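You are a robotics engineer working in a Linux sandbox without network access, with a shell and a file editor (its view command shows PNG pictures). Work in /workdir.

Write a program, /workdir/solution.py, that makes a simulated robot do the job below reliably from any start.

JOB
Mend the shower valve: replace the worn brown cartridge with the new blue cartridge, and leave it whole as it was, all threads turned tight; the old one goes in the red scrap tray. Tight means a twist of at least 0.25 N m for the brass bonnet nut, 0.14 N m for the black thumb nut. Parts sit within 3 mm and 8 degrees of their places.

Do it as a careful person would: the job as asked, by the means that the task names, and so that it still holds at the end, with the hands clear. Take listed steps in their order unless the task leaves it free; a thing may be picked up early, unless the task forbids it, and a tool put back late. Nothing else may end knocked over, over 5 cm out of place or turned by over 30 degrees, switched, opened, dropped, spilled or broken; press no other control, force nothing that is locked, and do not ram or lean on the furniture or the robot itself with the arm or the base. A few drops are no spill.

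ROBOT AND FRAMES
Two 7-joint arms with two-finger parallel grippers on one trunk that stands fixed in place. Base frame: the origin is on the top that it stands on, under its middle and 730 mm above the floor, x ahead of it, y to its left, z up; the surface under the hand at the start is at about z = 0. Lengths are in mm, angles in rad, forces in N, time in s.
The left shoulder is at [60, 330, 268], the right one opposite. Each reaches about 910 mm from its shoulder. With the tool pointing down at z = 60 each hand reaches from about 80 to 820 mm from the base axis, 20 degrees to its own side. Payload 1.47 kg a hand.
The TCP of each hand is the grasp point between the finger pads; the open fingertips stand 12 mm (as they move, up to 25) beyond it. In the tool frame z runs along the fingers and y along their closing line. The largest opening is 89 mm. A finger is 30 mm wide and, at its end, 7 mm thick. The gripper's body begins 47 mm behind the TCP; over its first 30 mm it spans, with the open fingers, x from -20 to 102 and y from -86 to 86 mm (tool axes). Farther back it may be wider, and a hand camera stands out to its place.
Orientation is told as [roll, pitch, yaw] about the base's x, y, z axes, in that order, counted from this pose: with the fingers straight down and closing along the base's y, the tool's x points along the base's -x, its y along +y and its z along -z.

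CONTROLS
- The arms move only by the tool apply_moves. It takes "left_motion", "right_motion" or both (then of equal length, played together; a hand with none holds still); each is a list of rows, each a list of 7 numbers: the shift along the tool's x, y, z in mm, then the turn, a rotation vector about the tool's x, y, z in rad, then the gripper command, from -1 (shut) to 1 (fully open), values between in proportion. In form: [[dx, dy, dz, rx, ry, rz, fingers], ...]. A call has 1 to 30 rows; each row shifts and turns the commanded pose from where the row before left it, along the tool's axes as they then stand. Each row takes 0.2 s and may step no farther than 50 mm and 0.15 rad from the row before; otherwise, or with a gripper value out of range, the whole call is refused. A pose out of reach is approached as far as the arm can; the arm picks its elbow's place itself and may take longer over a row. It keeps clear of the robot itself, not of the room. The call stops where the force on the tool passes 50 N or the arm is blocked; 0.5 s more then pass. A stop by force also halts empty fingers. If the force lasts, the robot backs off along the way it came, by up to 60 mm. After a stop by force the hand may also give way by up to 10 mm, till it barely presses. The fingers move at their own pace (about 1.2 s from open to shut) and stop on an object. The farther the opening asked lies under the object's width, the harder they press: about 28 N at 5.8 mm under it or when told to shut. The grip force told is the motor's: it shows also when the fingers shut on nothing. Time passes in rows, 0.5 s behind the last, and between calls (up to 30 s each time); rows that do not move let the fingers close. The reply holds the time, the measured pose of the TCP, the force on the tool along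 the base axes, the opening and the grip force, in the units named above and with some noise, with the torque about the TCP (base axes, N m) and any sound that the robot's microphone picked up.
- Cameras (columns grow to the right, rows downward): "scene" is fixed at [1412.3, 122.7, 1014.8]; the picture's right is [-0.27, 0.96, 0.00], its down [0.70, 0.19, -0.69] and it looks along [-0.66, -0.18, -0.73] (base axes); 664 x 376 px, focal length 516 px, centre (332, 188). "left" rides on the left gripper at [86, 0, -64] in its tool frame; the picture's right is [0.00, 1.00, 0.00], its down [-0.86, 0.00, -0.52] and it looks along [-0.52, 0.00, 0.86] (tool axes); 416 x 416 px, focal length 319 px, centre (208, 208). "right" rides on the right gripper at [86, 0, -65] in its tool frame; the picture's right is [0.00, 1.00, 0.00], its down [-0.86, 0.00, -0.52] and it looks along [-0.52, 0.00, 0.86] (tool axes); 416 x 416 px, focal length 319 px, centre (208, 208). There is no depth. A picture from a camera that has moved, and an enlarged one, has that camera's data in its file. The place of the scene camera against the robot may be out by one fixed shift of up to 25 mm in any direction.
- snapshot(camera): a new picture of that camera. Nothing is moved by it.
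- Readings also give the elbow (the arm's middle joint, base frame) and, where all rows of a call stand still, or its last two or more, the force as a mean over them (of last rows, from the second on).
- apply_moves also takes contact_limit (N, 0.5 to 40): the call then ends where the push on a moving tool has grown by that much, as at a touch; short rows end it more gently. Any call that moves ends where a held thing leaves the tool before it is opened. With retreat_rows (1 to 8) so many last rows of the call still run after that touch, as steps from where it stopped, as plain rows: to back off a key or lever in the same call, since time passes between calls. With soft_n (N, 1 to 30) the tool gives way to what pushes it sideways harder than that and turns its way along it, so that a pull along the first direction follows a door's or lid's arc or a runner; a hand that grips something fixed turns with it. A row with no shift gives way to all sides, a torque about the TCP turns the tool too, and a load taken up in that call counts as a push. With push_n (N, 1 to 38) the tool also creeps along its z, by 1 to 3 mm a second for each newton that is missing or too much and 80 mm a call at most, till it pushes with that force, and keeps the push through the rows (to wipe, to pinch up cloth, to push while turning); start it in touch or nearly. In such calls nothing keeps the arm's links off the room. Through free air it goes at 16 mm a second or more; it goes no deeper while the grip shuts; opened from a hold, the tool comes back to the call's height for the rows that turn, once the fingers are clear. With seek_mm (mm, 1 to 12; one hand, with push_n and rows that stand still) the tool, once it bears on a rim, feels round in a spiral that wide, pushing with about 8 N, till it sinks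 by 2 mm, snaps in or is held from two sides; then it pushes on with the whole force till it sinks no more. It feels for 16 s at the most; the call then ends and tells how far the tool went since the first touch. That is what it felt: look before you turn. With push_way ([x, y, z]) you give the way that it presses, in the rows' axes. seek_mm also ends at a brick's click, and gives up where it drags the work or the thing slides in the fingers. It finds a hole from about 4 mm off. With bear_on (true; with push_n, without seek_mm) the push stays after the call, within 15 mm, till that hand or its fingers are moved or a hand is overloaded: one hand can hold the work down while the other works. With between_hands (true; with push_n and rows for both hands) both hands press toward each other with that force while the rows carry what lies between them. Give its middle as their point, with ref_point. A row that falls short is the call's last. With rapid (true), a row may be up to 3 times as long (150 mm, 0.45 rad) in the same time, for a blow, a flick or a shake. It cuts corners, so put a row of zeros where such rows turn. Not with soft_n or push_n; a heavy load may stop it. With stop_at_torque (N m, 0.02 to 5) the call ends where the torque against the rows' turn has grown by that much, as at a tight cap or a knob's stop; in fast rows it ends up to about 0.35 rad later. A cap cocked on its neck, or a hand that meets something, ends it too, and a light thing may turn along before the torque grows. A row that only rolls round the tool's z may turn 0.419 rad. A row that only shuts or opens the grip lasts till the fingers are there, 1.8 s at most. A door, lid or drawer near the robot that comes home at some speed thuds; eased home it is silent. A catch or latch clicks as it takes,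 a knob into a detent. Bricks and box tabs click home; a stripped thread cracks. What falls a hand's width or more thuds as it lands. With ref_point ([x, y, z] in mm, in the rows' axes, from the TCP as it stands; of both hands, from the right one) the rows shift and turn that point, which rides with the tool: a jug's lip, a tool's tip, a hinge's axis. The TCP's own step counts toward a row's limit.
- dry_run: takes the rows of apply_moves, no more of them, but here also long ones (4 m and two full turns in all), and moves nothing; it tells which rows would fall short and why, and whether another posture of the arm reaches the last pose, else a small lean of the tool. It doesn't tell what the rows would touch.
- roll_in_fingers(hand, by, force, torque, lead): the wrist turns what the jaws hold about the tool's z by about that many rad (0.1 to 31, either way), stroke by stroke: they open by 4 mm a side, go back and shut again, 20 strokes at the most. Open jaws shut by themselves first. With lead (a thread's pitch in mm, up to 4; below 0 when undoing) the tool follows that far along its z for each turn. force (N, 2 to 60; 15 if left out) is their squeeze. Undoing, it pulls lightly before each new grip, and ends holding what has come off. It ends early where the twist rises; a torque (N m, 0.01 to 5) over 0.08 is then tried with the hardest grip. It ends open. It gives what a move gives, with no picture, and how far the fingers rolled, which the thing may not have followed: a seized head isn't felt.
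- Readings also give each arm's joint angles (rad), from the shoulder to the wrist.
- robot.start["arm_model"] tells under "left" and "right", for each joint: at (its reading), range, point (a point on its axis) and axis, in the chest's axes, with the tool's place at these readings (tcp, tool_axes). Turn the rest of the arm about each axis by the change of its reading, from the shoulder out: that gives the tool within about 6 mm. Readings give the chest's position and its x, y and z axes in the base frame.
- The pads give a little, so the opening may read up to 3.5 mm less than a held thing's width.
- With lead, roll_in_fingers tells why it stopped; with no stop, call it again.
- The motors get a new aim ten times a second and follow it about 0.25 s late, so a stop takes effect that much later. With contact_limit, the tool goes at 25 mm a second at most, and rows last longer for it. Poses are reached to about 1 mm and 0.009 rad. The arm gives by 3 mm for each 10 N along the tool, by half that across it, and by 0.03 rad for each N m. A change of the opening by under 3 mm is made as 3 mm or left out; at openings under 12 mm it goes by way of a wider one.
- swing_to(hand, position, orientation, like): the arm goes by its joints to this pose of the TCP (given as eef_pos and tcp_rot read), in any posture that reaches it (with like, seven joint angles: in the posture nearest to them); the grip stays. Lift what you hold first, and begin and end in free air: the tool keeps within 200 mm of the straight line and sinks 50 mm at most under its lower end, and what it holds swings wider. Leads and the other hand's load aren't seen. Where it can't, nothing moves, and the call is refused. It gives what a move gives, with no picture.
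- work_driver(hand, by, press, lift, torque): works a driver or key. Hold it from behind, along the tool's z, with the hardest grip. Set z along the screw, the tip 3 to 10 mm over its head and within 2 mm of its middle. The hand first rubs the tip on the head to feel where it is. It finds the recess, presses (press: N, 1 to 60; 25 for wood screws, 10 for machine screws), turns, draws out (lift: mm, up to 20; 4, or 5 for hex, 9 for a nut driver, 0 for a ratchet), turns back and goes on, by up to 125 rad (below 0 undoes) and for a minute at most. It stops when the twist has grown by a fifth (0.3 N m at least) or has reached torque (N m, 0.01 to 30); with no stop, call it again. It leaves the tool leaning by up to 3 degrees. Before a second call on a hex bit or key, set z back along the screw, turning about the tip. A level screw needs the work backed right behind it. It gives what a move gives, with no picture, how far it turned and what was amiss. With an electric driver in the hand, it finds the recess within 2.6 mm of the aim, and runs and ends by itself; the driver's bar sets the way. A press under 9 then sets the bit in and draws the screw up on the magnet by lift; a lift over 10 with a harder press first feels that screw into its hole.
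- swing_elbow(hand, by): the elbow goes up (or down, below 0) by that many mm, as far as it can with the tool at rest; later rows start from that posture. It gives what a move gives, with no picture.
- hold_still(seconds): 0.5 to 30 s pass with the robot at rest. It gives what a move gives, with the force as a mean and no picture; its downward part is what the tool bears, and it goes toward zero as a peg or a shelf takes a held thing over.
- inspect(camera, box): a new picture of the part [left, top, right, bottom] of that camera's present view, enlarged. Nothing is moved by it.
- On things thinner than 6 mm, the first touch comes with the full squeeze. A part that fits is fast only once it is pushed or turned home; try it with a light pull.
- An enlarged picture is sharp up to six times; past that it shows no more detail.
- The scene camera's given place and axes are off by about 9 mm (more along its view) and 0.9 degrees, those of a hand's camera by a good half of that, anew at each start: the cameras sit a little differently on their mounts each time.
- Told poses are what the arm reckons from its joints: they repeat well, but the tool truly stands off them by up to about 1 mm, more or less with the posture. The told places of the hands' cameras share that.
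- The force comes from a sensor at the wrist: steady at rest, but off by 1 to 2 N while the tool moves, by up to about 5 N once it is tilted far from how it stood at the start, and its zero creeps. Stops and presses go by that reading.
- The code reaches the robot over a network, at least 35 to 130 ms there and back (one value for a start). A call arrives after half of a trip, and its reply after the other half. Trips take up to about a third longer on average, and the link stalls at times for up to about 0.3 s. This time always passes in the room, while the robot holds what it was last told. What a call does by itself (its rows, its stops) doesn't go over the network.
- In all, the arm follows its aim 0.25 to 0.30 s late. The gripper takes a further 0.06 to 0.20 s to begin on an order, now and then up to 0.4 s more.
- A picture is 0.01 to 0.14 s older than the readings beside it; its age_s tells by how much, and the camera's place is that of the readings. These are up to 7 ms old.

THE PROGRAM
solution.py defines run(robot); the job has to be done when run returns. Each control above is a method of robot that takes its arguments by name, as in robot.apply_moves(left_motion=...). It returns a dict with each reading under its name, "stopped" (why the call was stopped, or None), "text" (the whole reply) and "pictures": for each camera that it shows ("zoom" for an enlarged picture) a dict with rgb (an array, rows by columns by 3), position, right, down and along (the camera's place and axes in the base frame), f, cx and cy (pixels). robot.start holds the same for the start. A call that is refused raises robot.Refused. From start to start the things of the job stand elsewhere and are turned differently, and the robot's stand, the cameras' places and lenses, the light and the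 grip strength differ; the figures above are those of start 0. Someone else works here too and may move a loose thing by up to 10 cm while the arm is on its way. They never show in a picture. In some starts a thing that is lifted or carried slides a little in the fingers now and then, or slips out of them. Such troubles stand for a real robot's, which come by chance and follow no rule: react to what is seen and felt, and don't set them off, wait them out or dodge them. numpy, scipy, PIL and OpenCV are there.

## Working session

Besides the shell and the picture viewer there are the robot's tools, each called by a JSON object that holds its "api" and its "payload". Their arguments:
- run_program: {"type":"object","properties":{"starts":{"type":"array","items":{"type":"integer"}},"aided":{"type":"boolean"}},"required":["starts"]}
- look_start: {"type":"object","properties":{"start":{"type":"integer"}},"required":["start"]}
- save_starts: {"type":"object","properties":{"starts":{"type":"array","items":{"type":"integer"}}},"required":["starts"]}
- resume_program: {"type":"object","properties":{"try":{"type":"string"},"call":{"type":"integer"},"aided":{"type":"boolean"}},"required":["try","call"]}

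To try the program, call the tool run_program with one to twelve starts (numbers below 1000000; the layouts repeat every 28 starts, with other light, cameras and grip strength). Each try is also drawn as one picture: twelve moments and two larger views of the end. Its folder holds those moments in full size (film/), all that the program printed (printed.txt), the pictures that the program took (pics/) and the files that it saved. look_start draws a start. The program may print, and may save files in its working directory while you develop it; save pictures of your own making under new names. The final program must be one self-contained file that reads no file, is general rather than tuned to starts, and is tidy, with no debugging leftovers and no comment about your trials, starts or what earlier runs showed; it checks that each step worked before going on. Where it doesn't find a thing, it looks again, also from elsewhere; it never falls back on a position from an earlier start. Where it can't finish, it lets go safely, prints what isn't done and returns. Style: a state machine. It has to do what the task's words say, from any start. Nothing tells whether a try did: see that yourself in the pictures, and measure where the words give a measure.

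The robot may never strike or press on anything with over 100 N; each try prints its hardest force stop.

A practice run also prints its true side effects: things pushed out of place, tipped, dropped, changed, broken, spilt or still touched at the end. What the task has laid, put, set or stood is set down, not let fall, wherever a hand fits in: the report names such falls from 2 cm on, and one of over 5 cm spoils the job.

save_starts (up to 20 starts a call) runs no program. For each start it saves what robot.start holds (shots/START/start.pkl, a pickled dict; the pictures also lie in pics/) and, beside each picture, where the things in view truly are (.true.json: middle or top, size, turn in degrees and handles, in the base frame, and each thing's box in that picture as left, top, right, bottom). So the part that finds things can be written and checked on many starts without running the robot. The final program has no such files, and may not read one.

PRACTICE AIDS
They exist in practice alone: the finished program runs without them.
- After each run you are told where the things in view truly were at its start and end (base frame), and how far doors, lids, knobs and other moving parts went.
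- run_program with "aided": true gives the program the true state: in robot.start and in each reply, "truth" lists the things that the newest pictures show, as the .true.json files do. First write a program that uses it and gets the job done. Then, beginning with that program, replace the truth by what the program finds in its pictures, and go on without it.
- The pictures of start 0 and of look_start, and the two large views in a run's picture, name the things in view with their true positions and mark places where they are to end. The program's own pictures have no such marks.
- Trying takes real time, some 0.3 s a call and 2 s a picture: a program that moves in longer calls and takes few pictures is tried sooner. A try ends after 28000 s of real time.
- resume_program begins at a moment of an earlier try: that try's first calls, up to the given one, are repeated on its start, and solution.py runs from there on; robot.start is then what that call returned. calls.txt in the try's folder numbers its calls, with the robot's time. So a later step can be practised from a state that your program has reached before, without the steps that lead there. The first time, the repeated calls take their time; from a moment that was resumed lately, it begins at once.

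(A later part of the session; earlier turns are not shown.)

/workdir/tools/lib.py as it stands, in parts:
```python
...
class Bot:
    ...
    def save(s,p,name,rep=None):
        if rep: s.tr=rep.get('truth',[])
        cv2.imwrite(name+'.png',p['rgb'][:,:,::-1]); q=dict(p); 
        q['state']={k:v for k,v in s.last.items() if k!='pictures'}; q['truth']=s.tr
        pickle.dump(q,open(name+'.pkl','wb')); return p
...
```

```bash
cd /workdir && cat src/70_hand.py
```

```text
# ---------------------------------------------------------------- handling parts

class Hold:
    """A way to take a part: the tool's pose, the width it shuts on and how far it opens for it."""

    def __init__(self, tool, width, opening, cost):
        self.tool, self.width, self.opening, self.cost = tool, width, opening, cost


class Fitter(Scout):
    """The working arm as it takes, carries, turns and presses parts."""

    PUSH, STROKE = 37.0, 4.0

    def __init__(self, robot, bench):
        super().__init__(robot, bench)
        self.failed = []                # tool poses that have led to setbacks

    @property
    def foot(self):
        """Where the foot of the held part is."""
        return self.arm.pose(self.load[1].p)

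    def setbacks_at(self, tool):
        return sum(norm(tool.p - other.p) < 25 and norm(rotvec(tool.R.T @ other.R)) < 0.2 for other in self.failed)

    def dislike(self, tool):
        """The cost of a tool pose for its lean, for its camera's side and for past setbacks."""
        lean, side = attitude(tool)
        overrolled = abs(self.arm.roll_of(tool)) > self.arm.SURE_ROLL
        return norm(lean) + 0.3 * abs(wrap(side - self.front)) + overrolled + self.setbacks_at(tool)

    def forearm_room(self, tool):
        return self.bench.among_things(self.arm.forearm(tool), enough=90.0).min() - self.arm.FOREARM_RADIUS

    # ---- choosing holds and places

    def rate(self, part, tool, width, margin=1.5):
        """The hold with the tool at this pose, or None if the hand cannot be there."""
        arm, bench = self.arm, self.bench
        shut = part.pose.local(tool(hand_points(width + 3)[0]))
        if (not all(arm.reaches(tool.shifted(rise * Z), roll=arm.MOST_ROLL) for rise in (0, 60))
                or bench.headroom(tool, width) < 1 or self.forearm_room(tool) < 5
                or part.shape.distance(shut).min() < 0.5 or PALM.distance(tool.local(part.pose(part.skin))).min() < 5):
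            return None
        for opening in (width + 15, width + 7):
            room, hover = bench.room(tool, opening, but=[part]), self.backed_off(part, tool, opening)
            way_in = line(hover.shifted(60 * Z), hover, 20) + line(hover, tool, 10)
            if room > margin and all(bench.room(pose, opening, but=[part]) > margin for pose in way_in):
                cost = self.dislike(tool) + 4 / np.clip(room, 1, 15) + (opening < width + 10)
                return Hold(tool, width, opening, cost)
        return None

    def holds_along(self, part):
        """Holds with the tool along the part's axis, as it has to be held on the valve."""
        if part.pose.tilt > (40 if part.round else 60) * DEGREE:
            return []
        turn, holds = swing(Z, part.pose.axis), []
        keeps_turn = part in (self.bench.plate, self.bench.knob)        # held from its front, it goes back as it was
        front = bearing(-part.pose.R[:, 1]) if keeps_turn else self.front
        for aside in wrap(around(12)):
            hold = self.rate(part, Pose(part.pose((0, 0, part.grip)), turn @ hand_axes(front + aside)), part.width)
            if hold:
                hold.cost += 0.6 * abs(aside) * keeps_turn
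                holds.append(hold)
        return sorted(holds, key=lambda hold: hold.cost)

    def pinches(self, part):
        """Tool poses that pinch the part by a waist or by its end faces, with widths and costs."""
        arm, axis = self.arm, part.pose.axis
        leans = np.arange(-55, 66, 10) * DEGREE
        if abs(axis[2]) > 0.6:
            turns = [hand_axes(side, lean) for side, lean in product(self.front + around(12), leans)]
        else:
            turns = [hand_axes(side, lean) for side, lean in product(bearing(axis) + around(4), leans)]
            turns += [rot(axis * roll) @ hand_axes(side, lean)
                      for side, lean, roll in product(bearing(axis) + around(2), leans[::2], (-0.7, -0.35, 0.35, 0.7))]
        for R in turns:
            along = R[:, 1] @ axis
            if abs(along) < 0.8:
                R, waists = swing(R[:, 1], R[:, 1] - along * axis) @ R, part.waists
            else:
                R, waists = swing(R[:, 1], along * axis) @ R, [(part.height / 2, round(part.height))]
            for (height, width), aside, depth in product(waists, (0, -6, 6, -11, 11), (13, 8, 4)):
                tool = Pose(part.pose((0, 0, height)) - R @ (aside, 0, finger_reach(width) - depth), R)
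                if 10 <= width < 70 and arm.reaches(tool, roll=arm.MOST_ROLL) and self.bench.headroom(tool, width) > 1:
                    yield tool, width, self.dislike(tool) + abs(aside) / 25 + 3 / depth

    def backed_off(self, part, tool, opening):
        """The tool drawn back along its axis till the fingers are clear of the part."""
        tips = fingers(round(opening)).corners * (1, 0, 1)
        for distance in range(10, 130, 5):
            back = tool.shifted(-distance * tool.axis)
            if back.local(part.pose(part.skin))[:, 2].min() > tips[:, 2].max() + 8 or distance >= 70:
                return back

    def can_approach(self, part, hold):
        return self.arm.could_follow(self.route(self.backed_off(part, hold.tool, hold.opening)) + [hold.tool])

    def first_hold(self, part, holds):
        return next((hold for hold in holds[:8] if self.can_approach(part, hold)), None)

    def free_spots(self, part):
        """Bare spots on the board that leave room round the part, the handiest first."""
        bench = self.bench
        points = bench.board.pose(bench.GRID[::4, ::4].reshape(-1, 3))
        size = np.ptp(part.shape.corners[:, :2], axis=0).min() / 2
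        room = bench.among_things(points + 10 * Z, [part], size + 60) - size
        if part.round and bench.plate.seated:           # keep the roomiest spot free for the plate
            spots = self.free_spots(bench.plate)
            for kept in spots[np.argsort(-bench.bare_round(spots), kind="stable")[:1]]:
                room = np.minimum(room, np.linalg.norm(points - kept, axis=1) - bench.plate.shape.radius - size)
        away = np.linalg.norm(points - flat(self.arm.shoulder), axis=1)
        good = (bench.bare_round(points) > size + 8) & (room > 12) & (290 < away) & (away < 690)
        forward = np.maximum(-bench.board.pose.local(points)[:, 1], 0)      # toward the table's edge
        cost = (np.linalg.norm(points - flat(bench.valve.place), axis=1) + 3 * np.maximum(45 - room, 0)
                + (0.8 * forward + 2 * np.maximum(50 + size - bench.from_board_edge(points), 0)) * part.round)
        for loose in set(bench.known([part])) & {bench.tray, bench.new}:
            cost += np.maximum(220 - np.linalg.norm(points - flat(loose.place), axis=1), 0)
        return points[good][np.argsort(cost[good])]

    def stances(self, part, grip, width):
        """Ways to rest a part so held on its foot, else on its side, else on its head, the best first.

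        Each is a cost, that tilt at rest, and the tool's pose with the part over the origin.
        """
        level, stances = hand_axes(0), []
        axis = level @ grip.axis
        hinge, tilt = unit(np.cross(axis, Z)), angle_between(axis, Z)
        points, spare = map(np.concatenate, zip(hand_points(width), hand_points(width + 15)))
        for rest, slack in ((0, part.steady), (np.pi / 2, 8 * DEGREE), (np.pi, part.steady)):
            for share in (0, 0.5, 1) if abs(tilt - rest) > slack else (0,):
                tool = Pose((0, 0, 0), rot(hinge * (tilt - rest - np.sign(tilt - rest) * share * slack)) @ level)
                held = tool * grip
                bottom = held(part.shape.corners)[:, 2].min()
                fall = max(0.0, bottom + 1 - (tool(points)[:, 2] - spare).min())
                if tool.axis[2] < -0.45 and fall < 15 * part.steady:
                    cost = 3 * rest + 0.5 * share + 0.2 * fall + norm(attitude(tool)[0])
                    stances.append((cost, rest, tool.shifted(Z * (fall - bottom) - flat(held(part.shape.middle)))))
        return sorted(stances, key=lambda stance: stance[0])

    def can_take_again(self, part, pose, rest):
        """Whether the hand could take the part up from this pose, to fit it or to turn it farther."""
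        if rest == 0:
            tools = [Pose(pose.p + Z * part.grip, hand_axes(self.arm.azimuth(pose.p)))]
        else:
            turns = [hand_axes(bearing(way * pose.axis), lean * DEGREE) for way, lean in ((1, -35), (-1, 55))]
            tools = [Pose(pose((0, 0, part.waists[0][0])) - 20 * R[:, 2], R) for R in turns]
        return any(self.arm.reaches(tool) and self.arm.reaches(tool.shifted(100 * Z))
                   and (rest == 0 or self.has_room(part, tool, part.width, 15)) for tool in tools)

    def has_room(self, part, tool, width, margin, grip=None):
        load = None if grip is None else (part, grip)
        return (all(self.bench.room(tool.shifted(rise * Z), width + 15, load, [part]) > margin for rise in (0, 40, 80))
                and self.forearm_room(tool) > 5)

    def place_for(self, part, grip, width):
        """The tool pose that sets the part down on the board, upright if that can be, or None."""
        arm, spots = self.arm, self.free_spots(part)[:200]
        for _, rest, stance in self.stances(part, grip, width)[:4]:
            turned = [Pose((0, 0, 0), rot(Z * side)) * stance for side in self.front + around(12)]
            options = [(self.dislike(tool) + 0.02 * rank, tool.shifted(spot))
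                       for tool in turned for rank, spot in enumerate(spots)]
            tools = [tool for _, tool in sorted(options, key=lambda option: option[0])]
            fitting = (tool for margin, tool in product((20, 8), tools)
                       if self.bench.bare_round((tool * grip)(part.shape.corners)).min() > margin / 2
                       and arm.reaches(tool) and arm.reaches(tool.shifted(80 * Z))
                       and all(norm(tool.p - other.p) > 40 for other in self.failed)
                       and self.has_room(part, tool, width, margin, grip)
                       and self.can_take_again(part, tool * grip, rest))
            for tool in islice(fitting, 6):
                if tool.axis[2] < -0.95 or arm.could_follow(self.route(tool.shifted(60 * Z)) + [tool]):
                    return tool
        return None

    def plan_turn(self, part):
        """A hold on the part and a place for it that leave it nearer to upright, or None."""
        plans = []
        for tool, width, cost in self.pinches(part):
            stances = self.stances(part, tool.inverse() * part.pose, width)
            plans += [(cost + stance[0], tool, width) for stance in stances[:1]]
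        plans.sort(key=lambda plan: plan[0])
        for margin in (1.5, -3.0):
            tried = []
            for _, tool, width in plans:
                fresh = len(tried) < 12 and all(norm(rotvec(tool.R.T @ other.R)) > 0.1 for other in tried)
                hold = fresh and self.rate(part, tool, width, margin)
                if hold:
                    tried.append(tool)
                    place = self.can_approach(part, hold) and self.place_for(part, tool.inverse() * part.pose, width)
                    if place:
                        return hold, place
        return None

    def ways_into_tray(self):
        """Tool poses that stand the held cartridge aslant in the tray.

        Each comes with its cost, and with how far from the tray's walls the stem's tip will lie.
        """
        (part, grip), tray = self.load, self.bench.tray.pose
        feet = np.mgrid[-42:43:4, -28:29:4, TRAY_FLOOR:TRAY_FLOOR + 1].reshape(3, -1).T
        for yaw, slope in product(around(48), (26, 32, 38, 42, 45, 48, 52, 60, 75)):
            R = hand_axes(bearing(tray.R[:, 0]) + yaw, (90 - slope) * DEGREE)
            turned = Pose((0, 0, 0), swing(R @ grip.axis, -R[:, 2]) @ R)
            offset = -flat(turned(grip.p)) - Z * (turned * grip)(part.shape.corners)[:, 2].min()
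            insides = ((60, 45) - np.abs(feet - part.height * heading(yaw))[:, :2]).min(1)
            for foot, inside in zip(feet[insides > -5], insides[insides > -5]):
                tool = turned.shifted(tray(foot) + offset)
                if self.arm.reaches(tool, 3):
                    cost = slope + 1.5 * max(13 - inside, 0) + abs(foot[1]) / 4 + 25 * self.setbacks_at(tool)
                    yield cost, inside, tool

    def place_in_tray(self):
        """The tool pose that lays the held cartridge in the tray, as flat as the arm can."""
        bench, ways = self.bench, sorted(self.ways_into_tray(), key=lambda way: way[0])
        for margin, least in ((20, 7), (10, 7), (10, 2), (3, -5)):
            clear = (tool for _, inside, tool in ways
                     if inside > least and self.forearm_room(tool) > margin
                     and self.arm.reaches(tool.shifted(40 * Z), 3)
                     and bench.headroom(tool, 25) > 12 and bench.room(tool.shifted(8 * Z), 25, self.load) > 4
                     and all(bench.room(tool.shifted(rise * Z), 25, self.load, [bench.tray]) > margin
                             for rise in (0, 50)))
            for tool in islice(clear, 6):
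                if self.arm.could_follow(self.route(tool.shifted(35 * Z)) + [tool]):
                    return tool
        raise Setback("the hand cannot get at the tray")

    # ---- taking and letting go

    def grasp(self, part, hold):
        arm = self.arm
        self.failed.append(hold.tool)
        arm.set_fingers(hold.opening)
        self.travel(self.backed_off(part, hold.tool, hold.opening))
        if not arm.feel(hold.tool) and norm(arm.pose.p - hold.tool.p) > 3:
            raise Setback("the fingers touched something on the way in")
        self.shut_on(hold.width)
        self.failed.pop()
        arm.held_width = hold.width
        self.take_up(part)

    def shut_on(self, width):
        arm = self.arm
        arm.set_fingers(0)
        gap = arm.gap
        if not width - 4 < gap < width + 3:
            arm.set_fingers(max(width, gap) + 8)
            raise Setback(f"the fingers shut to {gap:.0f} mm, not on it")
        arm.relax()

    def take_up(self, part):
        grip = self.arm.pose.inverse() * part.pose
        self.load = part, grip.shifted(-Y * grip(part.shape.middle)[1])

    def lift(self):
        """Draws the held part straight up till it is free, against friction if need be."""
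        arm, part = self.arm, self.load[0]
        on_guide = norm(flat(self.foot - self.bench.seat_of(part).p)) < 8
        top = arm.pose.p[2] + max(12.0, part.mouth + 4 - self.foot[2] if on_guide else 0.0)
        part.seated, part.pose = False, None
        while arm.pose.p[2] < top - 1.5 and not arm.feel(arm.aim.raised_to(top), 5):
            for step in range(100):
                arm.lean_on(-2.5)
                if step > 1 and arm.force[2] > -4.5:    # little more than the weight of the heaviest part
                    break
                if arm.force[2] < (-18 if part.thread else -44) or arm.pose.p[2] > top + 4:
                    self.lower_again()
                    part.seated = on_guide
                    raise Setback("it does not come free")

    def lower_again(self):
        while self.arm.force[2] < -3:
            self.arm.lean_on(2.5)
        self.let_go()

    def let_go(self):
        arm, (part, grip) = self.arm, self.load
        arm.relax()
        part.pose, self.load = arm.pose * grip, None
        arm.set_fingers(arm.gap + 15)
        self.draw_back(part)

    def draw_back(self, part):
        self.arm.aim = self.arm.pose
        self.arm.play(line(self.arm.aim, self.backed_off(part, self.arm.aim, self.arm.gap), 12))

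    def touch_down(self, tool, clearance=25.0):
        """Lowers the held part till it touches what is under it."""
        self.failed.append(tool)
        self.travel(tool.shifted(clearance * Z))
        if self.arm.feel(tool.shifted(-16 * Z), 3):
            raise Setback("there is nothing under it where it was to stand")
        if self.arm.pose.p[2] > tool.p[2] + 11 or "blocked" in self.arm.text:
            raise Setback("it touched something before it was down")
        self.failed.pop()

    def set_down(self, tool):
        self.touch_down(tool)
        self.let_go()

    def measure_grip(self):
        """Sees how the part lies in the fingers. Tells whether it could be made out."""
        (part, grip), tool = self.load, self.arm.pose
        shape, pose = part.shape, tool * grip
        view = self.view(pose(shape.middle), shape.radius + 12, past_load=False)
        in_jaws = np.array([[*tool.R[:, 0], 0, 0, 0], [*tool.axis, 0, 0, 0], [0, 0, 0, *tool.R[:, 1]],
                            [0, 0, 0, *tool.axis]])
        slides = sorted(product((0, -4, 4), (0, 4, 8, 12, 16, -4), (0, -0.15, 0.15)),
                        key=lambda slide: norm(slide * vec(1, 1, 25)))
        starts = (pose.nudged(vec(*slide, 0) @ in_jaws, grip.local((0, 0, 15))) for slide in slides)
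        pose, agreed = best_fit(shape, starts, [view], in_jaws, 3, 0.8)
        pose, agreed = best_fit(shape, [pose], [view], WAYS, 1)
        if agreed > 0.45:
            self.load = part, tool.inverse() * pose
        return agreed > 0.45

    def check_grip(self):
        if not self.measure_grip():
            raise Setback("it is not to be made out in the fingers")

    # ---- work on the valve

    def poise_over(self, part, seat, rise, way):
        """Puts the open fingers squarely round a part that is so far up its thread, and winds the wrist back.

        A stroke that way (1 tightens) then ends short of the wrist's stop, where the elbow would swing out.
        """
        arm = self.arm
        arm.set_fingers(part.width + 8)
        square = Pose(seat.p + Z * (rise + part.grip), hand_axes(attitude(arm.aim)[1]))
        arm.fly(line(arm.aim, square) + line(square, square, roll=arm.joints[6] + way * self.STROKE / 2))

    def stroke_and_pull(self, part):
        """One undoing stroke and a light pull in the same grip. Tells whether the part has come off."""
        arm = self.arm
        self.shut_on(part.width)
        arm.play(line(arm.aim, arm.aim.shifted(Z * part.thread.advance(self.STROKE)), roll=self.STROKE),
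                 stop_at_torque=0.4)
        arm.relax()
        for _ in range(3):
            arm.lean_on(-1.5)
            if arm.force[2] < -5:
                arm.relax()
                return False
        return True

    def unscrew(self, part):
        """Rolls the part nearly to the end of its thread; from there each stroke ends with a pull."""
        arm, thread, seat, rolled = self.arm, part.thread, self.bench.seat_of(part), 0.0
        self.load = None
        for _ in range(int(thread.angle / self.STROKE) + 7):
            self.poise_over(part, seat, max(min(thread.advance(rolled), thread.travel) - 1, 0), -1)
            left = thread.angle - rolled
            if left > self.STROKE:
                rolled += arm.roll_in_fingers(by=-min(left - 2, self.STROKE), force=45, lead=-thread.pitch)
                off = "come off" in arm.text
            else:
                off = self.stroke_and_pull(part)
            if off:
                arm.opening, arm.held_width = 0, part.width
                self.load = part, Pose((0, 0, part.grip), rot(X * np.pi))
                return
        raise Setback("it does not come off its thread")

    def aim_at_guide(self, part):
        """The seat of the held part, as a close picture of its guide shows it."""
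        valve = self.bench.valve.pose
        if not part.round:
            return valve * Pose(part.seat)
        top = valve(part.seat * (1, 1, 0) + Z * part.mouth)
        shape = part.guide + CARTRIDGE.at(0, 0, CARTRIDGE_SEAT) if part is self.bench.bonnet else part.guide
        pose, agreed = best_fit(shape, [valve], [self.view(top, part.guide.radius + 5)], SLIDE, 1.5)
        return (pose if agreed > 0.35 else valve) * Pose(part.seat)

    def tool_at(self, seat):
        """The tool pose that puts the held part upright with its foot at the seat."""
        part, grip = self.load
        R = hand_axes(self.front)
        R = swing(R @ grip.axis, Z) @ R
        turn = 0.0 if part.round else bearing(seat.R[:, 0]) - bearing(R @ grip.R[:, 0])
        tools = [Pose(seat.p - turned @ grip.p, turned) for turned in (rot(Z * turn) @ R, rot(Z * (turn + np.pi)) @ R)]
        return next(filter(self.arm.reaches, tools), tools[0])

    def slip_over(self, seat):
        """Lowers the held part onto its guide till it meets its seat, thread or seal."""
        arm, part = self.arm, self.load[0]
        stem = CARTRIDGE_SEAT + 95 if part in (self.bench.plate, self.bench.bonnet) else 0
        clear = max(part.mouth + 12, stem + 7)
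        on = part.mouth - 2 if part.round else seat.p[2] + 6       # the plate may hang on one stud
        self.travel(self.tool_at(seat.raised_to(clear)))
        for shift in [0 * X] + [r * heading(a) for r, n in ((0, 1), (1.0, 4), (1.9, 6)) for a in around(n) + r]:
            aim = seat.shifted(shift)
            arm.fly(line(arm.aim, self.tool_at(aim.raised_to(clear))))
            arm.home_in(self.tool_at(aim.raised_to(part.mouth + 3)))
            arm.feel(self.tool_at(aim.shifted(-2 * Z)), 3)
            self.press(on - 2, 20 if part.round and not part.thread else 7)
            if self.foot[2] < on:
                return
            arm.relax()
            arm.play(line(arm.aim, arm.aim.shifted(Z * (clear - self.foot[2])), 8))
            self.measure_grip()
        raise Setback("it does not find its way on")

    def press(self, height, force):
        """Pushes the held part down till its foot is at that height or the push is that hard."""
        for _ in range(70):
            if self.arm.force[2] > force or self.foot[2] < height:
                break
            self.arm.lean_on(2.5)

    def press_on_top(self, part):
        """Pushes a seated part home with the tips of the shut fingers."""
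        arm, top = self.arm, self.bench.seat_of(part)((0, 0, part.height + finger_reach(0)))
        self.travel(Pose(top + 22 * Z, hand_axes(self.front)))
        arm.set_fingers(0)
        if arm.feel(arm.aim.shifted(-27 * Z), 3):
            raise Setback("it is not where it was put")
        for _ in range(40):
            if arm.force[2] > self.PUSH:
                break
            arm.lean_on(2.5)
        arm.relax()
        arm.fly([arm.aim.shifted(25 * Z)])

    def screw_on(self, seat):
        """Turns the part that has just been put on its thread till a second try finds it tight."""
        arm, (part, grip) = self.arm, self.load
        thread, rolled, tight = part.thread, 0.0, False
        arm.relax()
        part.pose, self.load = arm.pose * grip, None
        for _ in range(int(thread.angle / self.STROKE) + 10):
            self.poise_over(part, seat, max(thread.travel - thread.advance(rolled), 0), 1)
            more = arm.roll_in_fingers(by=self.STROKE, force=20, lead=thread.pitch, torque=thread.twist)
            was_tight, tight, rolled = tight, "rose to the torque" in arm.text, rolled + more
            if tight and was_tight and more < 1:
                return self.draw_back(part)
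        raise Setback("it does not get tight")
```

```bash
cd /workdir && cat src/60_look.py src/50_bench.py
```

```text
# ---------------------------------------------------------------- moving about and finding things

class Scout:
    """The working arm as it moves clear of the things and finds them with its camera."""

    MOST_TWIST = 1.0                    # of the upper arm about itself

    def __init__(self, robot, bench):
        self.arm, self.bench = Arm(robot, "right"), bench
        self.eye = Eye(robot.start["pictures"]["right"], self.arm.pose)
        self.front = 0.0                # the bearing from the valve away from the leaflet
        self.load = None                # the part in the fingers, and its pose in the tool
        self.in_vain = []               # places where the part now sought was not seen

    # ---- moving

    def is_free(self, tool):
        gap = max(self.arm.gap, self.arm.opening)
        if self.load and self.bench.over_floor((tool * self.load[1])(self.load[0].skin)).min() < 15:
            return False
        return self.bench.room(tool, gap, self.load) > 18 and self.bench.headroom(tool, gap) > 12

    def drawn_in(self, tool):
        """The pose, brought toward the shoulder if it lies too far out."""
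        inward = -heading(self.arm.azimuth(tool.p))
        nearer = (tool.shifted(inward * distance) for distance in range(0, 150, 10))
        return next(filter(self.arm.reaches, nearer), tool)

    def route(self, goal):
        """Up, across and down to the goal, no higher than is needed to pass clear of everything."""
        start, roll = self.arm.aim, self.arm.roll_to(goal)
        for height in np.arange(min(start.p[2], goal.p[2]), 440, 15):
            up, over = [self.drawn_in(end.raised_to(height)) if height > end.p[2] else end for end in (start, goal)]
            path = line(up, over, 25 if self.load else 45, roll)
            if all(map(self.is_free, [up] + path[::-1])):
                break
        if up is not start:
            path = line(start, up, 25) + [up] + path
        if over is not goal:
            path = path + [over] + line(over, goal, 25)
        return path

    def straighten(self):
        """Brings the elbow back to the top, lest it wander so far aside that it meets the leaflet."""
        arm = self.arm
        azimuth = arm.azimuth(arm.aim.p)
        rest = Pose(flat(arm.shoulder) + 460 * heading(azimuth) + 390 * Z, hand_axes(azimuth))
        arm.fly(self.route(rest))
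        arm.swing_to(rest, like=[azimuth, 0.0, 0.0, 1.6, 0.0, 1.6, 0.0])

    def travel(self, goal):
        if abs(self.arm.joints[2]) > self.MOST_TWIST and not self.load:
            self.straighten()
        self.arm.fly(self.route(goal))

    # ---- taking pictures

    def view(self, point=None, half=None, past_load=True):
        """A picture from where the hand is, enlarged to show `half` mm round the point."""
        arm, eye, box = self.arm, self.eye, None
        if half is not None:
            local = (arm.pose * eye.mount).local(point)
            size = max(35.0, half * eye.f / local[2])
            if size < 0.85 * eye.centre.min():
                middle = np.clip(eye.centre + eye.f * local[:2] / local[2], size, 2 * eye.centre - size)
                box = [int(round(edge)) for edge in (*(middle - size), *(middle + size))]
        load = (self.load[0].shape, arm.pose * self.load[1]) if self.load and past_load else None
        return View(arm.picture(box), eye, arm.pose, arm.gap, load)

    def viewpoint(self, point, distance, side, size):
        """A tool pose with the camera that far from the point and a clear sight of it, or None."""
        sight = vec(-np.sin(9 * DEGREE), 0, np.cos(9 * DEGREE)) if self.load else self.eye.mount.axis
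        outward = heading(self.arm.azimuth(point) - np.pi / 2)
        ways = [(turn, lean) for turn in wrap(around(12)) for lean in np.arange(0, 61, 15) * DEGREE]
        for turn, lean in sorted(ways, key=lambda way: abs(way[0]) + 2.5 * way[1]):
            R = rot(outward * lean) @ hand_axes(side + turn)
            tool = Pose(point - R @ (self.eye.mount.p + distance * sight), R)
            camera = tool(self.eye.mount.p)
            if (self.arm.reaches(tool, 15) and camera[2] - point[2] > 0.55 * distance and self.is_free(tool)
                    and self.bench.in_sight(camera, point, size)):
                return tool
        return None

    def go_to_see(self, point, distance, side=None, size=30.0):
        tool = self.viewpoint(point, distance, self.front if side is None else side, size)
        if tool is None:
            raise Setback("there is no place to look from")
        self.travel(tool)

    def look(self, point, distance, half=None, side=None, size=30.0):
        self.go_to_see(point, distance, side, size)
        return self.view(point, half)

    def overview(self, point, height, roll):
        """A picture from high over the point, with the camera turned so far from outward."""
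        azimuth, shoulder = self.arm.azimuth(point), flat(self.arm.shoulder)
        place = shoulder + heading(azimuth) * np.clip(norm(flat(point) - shoulder), 360, 650)
        self.travel(self.drawn_in(Pose(place + Z * height, hand_axes(azimuth + roll))))
        return self.view()

    # ---- the first look round

    def spot_valve(self, view):
        """The whole valve's pose, or None: dark nuts on a colourless plate with wood all round it."""
        rims = rectangle(1, 1, 0)
        frame = np.vstack([np.linspace(a, b, 5, endpoint=False) for a, b in rims])
        on_plate, off_plate = frame * (72, 45, 0) + 121 * Z, frame * (92, 67, 0) + 121 * Z
        nuts, knob = vec((60, 7, 135), (-60, 7, 135), (60, -7, 135), (-60, -7, 135)), frame * (10, 10, 0) + 172 * Z
        starts = []
        for pixel, area in view.blobs("dark"):
            point = view.at_height(pixel, 133)
            if 100 < area / view.scale(point) ** 2 < 1100 and norm(point - self.arm.shoulder) < 850:
                starts += [Pose(flat(point) + 60 * heading(yaw), rot(Z * yaw)) for yaw in around(36)]

        def likeness(pose):
            return sum(view.sample(view.colour(name), view.pixel(pose(points))).mean() * weight
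                       for name, points, weight in (("grey", on_plate, 1), ("grey", off_plate, -1),
                                                    ("dark", nuts, 0.7), ("white", knob, 0.3)))

        pose, agreed = best_fit(self.bench.face, sorted(starts, key=likeness, reverse=True)[:8], [view],
                                SLIDE_AND_TURN, 8, 0.6)
        return pose if agreed > 0.35 and likeness(pose) > 1 else None

    def learn_wood(self, views):
        ring = self.bench.valve.pose([r * heading(a) + Z * BOARD_TOP for r in (140, 180) for a in around(30)])
        colours = np.vstack([view.sample(view.rgb, view.pixel(ring[view.shows(ring)])) for view in views])
        warmth = np.log((colours[:, 0] + 6) / (colours[:, 2] + 6))
        wood = colours[(warmth > 0.35) & (warmth < 0.9)]
        if len(wood) > 10:
            self.eye.wood = np.median(wood, axis=0)
        for view in views:
            view.kept.clear()

    def spot_board(self, valve, views):
        """The board's pose. It lies square to the valve, one way round or the other."""
        ways_round = [valve * Pose((0, 0, 0), rot(Z * turn)) for turn in (0, np.pi)]
        fits = [best_fit(BOARD, map(start.shifted, shifts(50, 25)), views, SLIDE, 14, 0.45) for start in ways_round]
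        pose, agreed = max(fits, key=lambda found: found[1])
        if agreed < 0.3:
            raise Setback("the board is not to be made out")
        return pose

    def spot_leaflet(self, board, views):
        """The leaflet stands behind the valve and leans away from it."""
        bench, leaflet = self.bench, self.bench.leaflet
        paint = Paintwork(leaflet, bench.valve.place, views, [(bench.assembly(), bench.valve.pose)])
        starts = [board * Pose((0, 0, 0), rot(Z * yaw)) * Pose((0, away, 5), rot(X * 60 * DEGREE))
                  for yaw in (-0.5, -0.25, 0, 0.25, 0.5) for away in (90, 130, 170, 210, 260)]
        likeliest = sorted(starts, key=paint.score, reverse=True)[:4]
        stood = (paint.climb(start, SLIDE_AND_TURN, 20) for start in likeliest)
        guesses = (guess for pose in stood for guess in (pose, paint.climb(pose, WAYS, 20)))
        pose, agreed = best_fit(SHEET, guesses, views, WAYS, 25, 0.85)
        if agreed < 0.45:
            raise Setback("the leaflet is not to be seen")
        leaflet.pose = pose

    def survey(self, attempt):
        """Finds the valve, the board and the leaflet, and learns how the camera truly sits."""
        bench, arm, face = self.bench, self.arm, self.bench.face
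        self.eye.mount = self.eye.told_mount
        stands = [(400, 37), (540, 30), (440, 55), (400, 0), (400, -40)]
        for radius, angle in stands[attempt % len(stands):] + stands[:attempt % len(stands)]:
            views = [self.overview(arm.shoulder + radius * heading(angle * DEGREE), 400, 135 * DEGREE)]
            pose = self.spot_valve(views[0])
            if pose is not None:
                break
        else:
            raise Setback("the valve is not to be seen")
        views += [self.overview(pose.p, 370, roll * DEGREE) for roll in (135, 45, -45, -135)]
        pose = fit_mount(face, pose, views, self.eye, 16)
        if agreement(face, pose, views) < 0.4:
            raise Setback("what looked like the valve is not")
        bench.put_valve(pose)
        near = [self.look(pose((0, 0, 130)), distance, None, arm.azimuth(pose.p) + roll * DEGREE, 60)
                for roll, distance in ((-75, 175), (15, 190), (105, 175))]
        pose = fit_mount(face, pose, views + near, self.eye, 5)
        if agreement(face, pose, near) < 0.45:
            raise Setback("the pictures of the valve disagree")
        bench.put_valve(pose)
        self.learn_wood(views)
        board = self.spot_board(pose, views[1:])
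        bench.put_valve(Pose(pose.p, board.R))
        self.spot_leaflet(board, views)
        self.front, bench.board.pose = bearing(-board.R[:, 1]), board
        self.search_tray(pose.p, views)
        self.search(bench.new, pose.p, views)
        bench.map_bare_wood(views)

    # ---- finding things

    def surroundings(self, first, views=None):
        """Places with four pictures from high over each, beginning with the place given."""
        if views:
            yield first, views
        for centre in [first] + [self.bench.valve.pose((x, -50, 0)) for x in (0, 280, -280)]:
            yield centre, [self.overview(centre, 340, roll * DEGREE) for roll in (135, 45, -45, -135)]

    def fit_tray(self, point, views):
        tray = self.bench.tray
        paint = Paintwork(tray, point, views)
        starts = [Pose(flat(point) + Z * BOARD_TOP, rot(Z * yaw)) for yaw in around(8)[:4]]
        pose = max((paint.climb(start, SLIDE_AND_TURN, 8) for start in starts), key=paint.score)
        pose, agreed = best_fit(TRAY, map(pose.shifted, shifts(5, 5)), views, SLIDE_AND_TURN, 4, 0.5)
        if paint.share(pose) < 0.2 or agreed < 0.25:
            return False
        tray.pose = pose
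        return True

    def search_tray(self, last, views=None):
        for _, views in self.surroundings(last, views):
            patches = [(view.at_height(pixel, 30), area, view) for view in views for pixel, area in view.blobs("red")]
            sizes = [(area / view.scale(point) ** 2, point) for point, area, view in patches
                     if norm(point - self.bench.valve.place) < 600]
            for size, point in sorted(sizes, key=lambda item: -item[0])[:4]:
                if size > 2000 and self.fit_tray(point, views):
                    return
        raise Setback("the tray is not to be seen")

    def locate_tray(self):
        """Finds the tray anew. Gives the picture that shows it."""
        tray = self.bench.tray
        for _ in range(2):
            view = self.look(tray.place, 360, 130, size=90)
            if self.fit_tray(tray.place, [view]):
                return view
            self.search_tray(tray.place)
        raise Setback("the tray is not to be made out")

    def tray_is_under_hand(self):
        tray = self.bench.tray
        return Paintwork(tray, tray.place, [self.view()]).share(tray.pose) > 0.35

    def tray_is_filled(self):
        """Whether something of the cartridge's size hides the red inside of the tray."""
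        view, tray = self.locate_tray(), self.bench.tray
        inside = (view.silhouette(slab(58, 43, 29, 30), tray.pose) > 0) & ~view.behind_hand
        return (view.colour("red")[inside] < 0.5).sum() / view.scale(tray.place) ** 2 > 700

    def examine(self, part, point, reach):
        """Looks closely at a place from three sides. Gives the part's pose if it is there."""
        radius, views = part.shape.radius, []
        first = np.sign(self.arm.roll_of(self.arm.aim)) or 1
        for roll in (first * 110 * DEGREE, 0, -first * 110 * DEGREE):
            tool = self.viewpoint(point, 175 + radius, self.arm.azimuth(point) + roll, radius)
            if tool is not None:
                self.travel(tool)
                views.append(self.view(point, radius + reach + 5))
        return Guesser(self.bench, part, views).recognise(point, reach) if len(views) > 1 else None

    def search(self, part, last, views=None):
        """Looks closely at the likeliest places. Each look in vain makes a place count for less."""
        part.pose, reach = None, 10 + part.shape.radius / 2
        for centre, views in self.surroundings(last, views):
            places = [(score * 0.7 ** sum(norm(place - other) < reach for other in self.in_vain), place)
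                      for score, place in Guesser(self.bench, part, views).places(centre, 390)]
            for _, place in sorted(places, key=lambda found: -found[0])[:3]:
                part.pose = self.examine(part, place, reach)
                if part.pose is not None:
                    self.in_vain.clear()
                    return
                self.in_vain.append(place)
        raise Setback("it is not to be seen")

    def confirm(self, part):
        """Looks at the part where it is thought to be. Tells whether it is there."""
        shape, pose, radius = part.shape, part.pose, part.shape.radius
        view = self.look(part.place, 175 + radius, 18 + radius, size=radius)
        ways = SLIDE if part.round else SLIDE_AND_TURN
        paint = Paintwork(part, part.place, [view], self.bench.painted(part.paints[0][0], [part]))
        pose, agreed = best_fit(shape, [pose, paint.climb(pose, ways, 3)], [view], ways, 3)
        if agreed < 0.45 or paint.share(pose) < -0.2:
            return False
        part.pose = pose
        return True

    def locate(self, part, last):
        """Finds the part: where it was left, next to that, or anywhere round its last known pose."""
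        if part.pose is not None:
            last = part.pose
            if part.pose.tilt < 0.02 and self.confirm(part):
                return
            part.pose = self.examine(part, part.place, 15 + part.shape.radius / 2)
        if part.pose is None:
            self.search(part, last(part.shape.middle))
        if part.pose.R[:, 0] @ last.R[:, 0] < 0:        # it looks the same both ways round
            part.pose = part.pose * Pose((0, 0, 0), rot(Z * np.pi))

    def locate_valve(self):
        """Sees where the valve stands as the arm reckons from close by. Gives the last picture of it."""
        bench = self.bench
        for turn in (0, 60 * DEGREE, -60 * DEGREE):
            view = self.look(bench.valve.pose((0, 0, 115)), 225, 100, self.front + turn, 70)
            pose, agreed = best_fit(bench.assembly(), [bench.valve.pose], [view], SLIDE, 4)
            if agreed > 0.35:
                bench.put_valve(pose)
                break
        return view


# ---------------------------------------------------------------- the bench

class Bench:
    """All the things, where they are known to be, and the room between them."""

    GRID = np.mgrid[-415:416:5.0, -215:116:5.0, BOARD_TOP:BOARD_TOP + 1][..., 0].transpose(1, 2, 0)

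    def __init__(self):
        self.board, self.bare = Thing("board", BOARD), None
        self.valve = Thing("valve", VALVE, [("brass", NECK + PIPES + POSTS)])
        self.leaflet = Thing("leaflet", SHEET, [("paper", SHEET)], BEHIND_SHEET)
        self.tray = Thing("red scrap tray", TRAY, [("red", TRAY)])
        self.knob = Part("knob", KNOB, [("pale", KNOB)], (0, 0, 139), 29, [(17, 44)],
                         STEM.at(0, 0, CARTRIDGE_SEAT))
        self.nuts = [thumb_nut(-60), thumb_nut(60)]
        self.plate = Part("cover plate", PLATE, [("grey", PLATE)], (0, 0, 118), 30, [(11, 40)], POSTS)
        self.bonnet = Part("brass bonnet nut", BONNET, [("brass", BONNET)], (0, 0, 88), 34, [(13, 50)],
                           NECK, Thread(1.5, 4.5, 0.35))
        # The worn cartridge is held by its tip, to reach far; the new one down by its barrel, to be pushed in.
        self.old = cartridge("worn cartridge", [("brass", STEM), ("brown", BARREL)], 88)
        self.new = cartridge("new cartridge", [("blue", BARREL), ("brass", STEM)], 77.5)
        self.new.seated = False
        self.parts = [self.knob, *self.nuts, self.plate, self.bonnet, self.old, self.new]
        self.face = sum((part.shape.at(*part.seat) for part in (self.plate, *self.nuts, self.knob)), Shape())

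    def known(self, but=()):
        things = [self.valve, self.leaflet, self.tray, *self.parts]
        return [thing for thing in things if thing.pose is not None and thing not in but]

    def assembly(self):
        """The valve's shape with all that is on it."""
        return sum((part.shape.at(*part.seat) for part in self.parts if part.seated), VALVE)

    def seat_of(self, part):
        return self.valve.pose * Pose(part.seat)

    def put_valve(self, pose):
        self.valve.pose = pose
        for part in self.parts:
            if part.seated:
                part.pose = self.seat_of(part)

    def over_floor(self, points):
        """The heights of points over the board or, beside it, over the table."""
        if self.board.pose is None:
            return points[:, 2] - BOARD_TOP
        return np.minimum(points[:, 2], BOARD.distance(self.board.pose.local(points)))

    def among_things(self, points, but=(), enough=40.0):
        """How far each point is from the nearest thing, if that is less than enough."""
        room = np.full(len(points), enough)
        for thing in self.known(but):
            local = thing.pose.local(points)
            near = np.linalg.norm(local - thing.solid.middle, axis=1) < thing.solid.radius + enough
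            if near.any():
                room[near] = np.minimum(room[near], thing.solid.distance(local[near]))
        return room

    def room(self, tool, gap, load=None, but=()):
        """The least room round the hand and its load (a part and its pose in the tool)."""
        points, spare = hand_points(round(gap))
        points = tool(points)
        room = (self.among_things(points, but, 55.0) - spare).min()
        if load:
            room = min(room, self.among_things((tool * load[1])(load[0].skin), but).min())
        return room

    def headroom(self, tool, gap):
        """The least room under the hand."""
        points, spare = hand_points(round(gap))
        return (self.over_floor(tool(points)) - spare).min()

    def from_board_edge(self, points):
        """How far inside the board's edge each point lies, seen from above."""
        low, high = BOARD.boxes[0]
        local = self.board.pose.local(points)
        return np.minimum(local - low, high - local)[..., :2].min(-1)

    def in_sight(self, eye, point, clear, but=()):
        """Whether nothing stands between the eye and a ball of that radius round the point."""
        steps = np.arange(clear, norm(eye - point), 3.0)[:, None]
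        return self.among_things(point + steps * unit(eye - point), but).min() > 1

    def painted(self, colour, but=()):
        """The shapes and poses of the known things that show this colour."""
        alike = {"black": ("black", "blue"), "grey": ("grey", "pale", "black"),
                 "pale": ("grey", "pale")}.get(colour, (colour,))
        return [(piece, thing.pose) for thing in self.known(but) for name, piece in thing.paints
                if name in alike or thing is self.leaflet]

    def map_bare_wood(self, views):
        """Notes for each spot of the board how far round it the pictures show nothing but wood."""
        bare = np.zeros(self.GRID.shape[:2], bool)
        for view in views:
            grey = view.tones.mean(-1)
            busy = np.hypot(cv2.Sobel(grey, -1, 1, 0), cv2.Sobel(grey, -1, 0, 1)) > 40
            plain = (view.colour("wood") > 0.5) & ~busy & ~view.behind_hand
            plain &= ~view.shadow_of([(thing.solid, thing.pose) for thing in self.known()])
            plain[[0, -1]] = plain[:, [0, -1]] = False
            bare |= view.sample(plain.astype(np.float32), view.pixel(self.board.pose(self.GRID))) > 0.5
        bare[[0, -1]] = bare[:, [0, -1]] = False
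        self.bare = 5 * cv2.distanceTransform(bare.astype(np.uint8), cv2.DIST_L2, 5)

    def bare_round(self, points):
        """How far the board is bare round the spots under these points."""
        cells = np.round((self.board.pose.local(points) - self.GRID[0, 0])[:, :2] / 5).astype(int)
        return self.bare[tuple(np.clip(cells, 0, np.array(self.bare.shape) - 1).T)]
```

```bash
cd /workdir && cat /tmp/common.py; python - <<'E'
from PIL import Image
ims=[Image.open(f'runs/039_start108/pics/{n}_zoom.png').convert('RGB').resize((450,450)) for n in (245,273,274,280)]
W=Image.new('RGB',(1800,450))
for i,m in enumerate(ims): W.paste(m,(450*i,0))
W.save('out/b.png')
E
sed -n 243,283p runs/039_start108/calls.txt | cut -c1-220
```

```text
exec(open('/workdir/tools/dev.py').read())
import json
def pics(run):
    out=[]
    for f in sorted(glob.glob(f'/workdir/runs/{run}/pics/*.json')):
        if 'scene' in f or 'left' in f or 'true' in f: continue
        q=json.load(open(f)); q['rgb']=cv2.imread(f[:-5]+'.png')[:,:,::-1]; q['name']=f.split('/')[-1][:-5]; out.append(q)
    return out
def campose(q):
    axes=np.array([q[k] for k in ("right","down","along")],float).T
    return Pose(q['position'],rot(rotvec(axes)))
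a=np.arcsin(0.519)
MOUNT=Pose((86,0,-65),np.array([[0,1,0],[-np.cos(a),0,-np.sin(a)],[-np.sin(a),0,np.cos(a)]]).T)
def mkeye(q):
    e=Eye.__new__(Eye); e.mount=e.told_mount=MOUNT; e.f=q['f']; e.centre=vec(208,208); e.wood=vec(135,105,72); return e
def mkview(q,e,gap=89): return View(q,e,campose(q)*MOUNT.inverse(),gap)
243 747.8 s swing_to
244 750.4 s apply_moves
245 750.6 s snapshot
246 754.4 s apply_moves
247 755.2 s apply_moves
248 755.4 s snapshot
249 758.4 s apply_moves
250 758.5 s snapshot
251 765.7 s apply_moves
252 765.8 s inspect
253 769.3 s apply_moves
254 769.4 s inspect
255 772.9 s apply_moves
256 773.7 s apply_moves
257 773.9 s inspect
258 779.5 s apply_moves
259 779.7 s inspect
260 783.3 s apply_moves
261 783.4 s inspect
262 786.9 s apply_moves
263 787.0 s inspect
264 793.6 s apply_moves
265 794.5 s apply_moves
266 794.6 s inspect
267 798.8 s apply_moves
268 799.0 s inspect
269 802.6 s apply_moves
270 802.7 s inspect
271 809.3 s apply_moves
272 810.1 s apply_moves
273 810.3 s snapshot
274 813.3 s apply_moves
275 813.5 s snapshot
276 815.5 s apply_moves
277 818.4 s swing_to
278 820.4 s apply_moves
279 820.5 s snapshot
280 823.6 s apply_moves
281 823.7 s snapshot
282 829.6 s apply_moves
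283 829.7 s inspect
```

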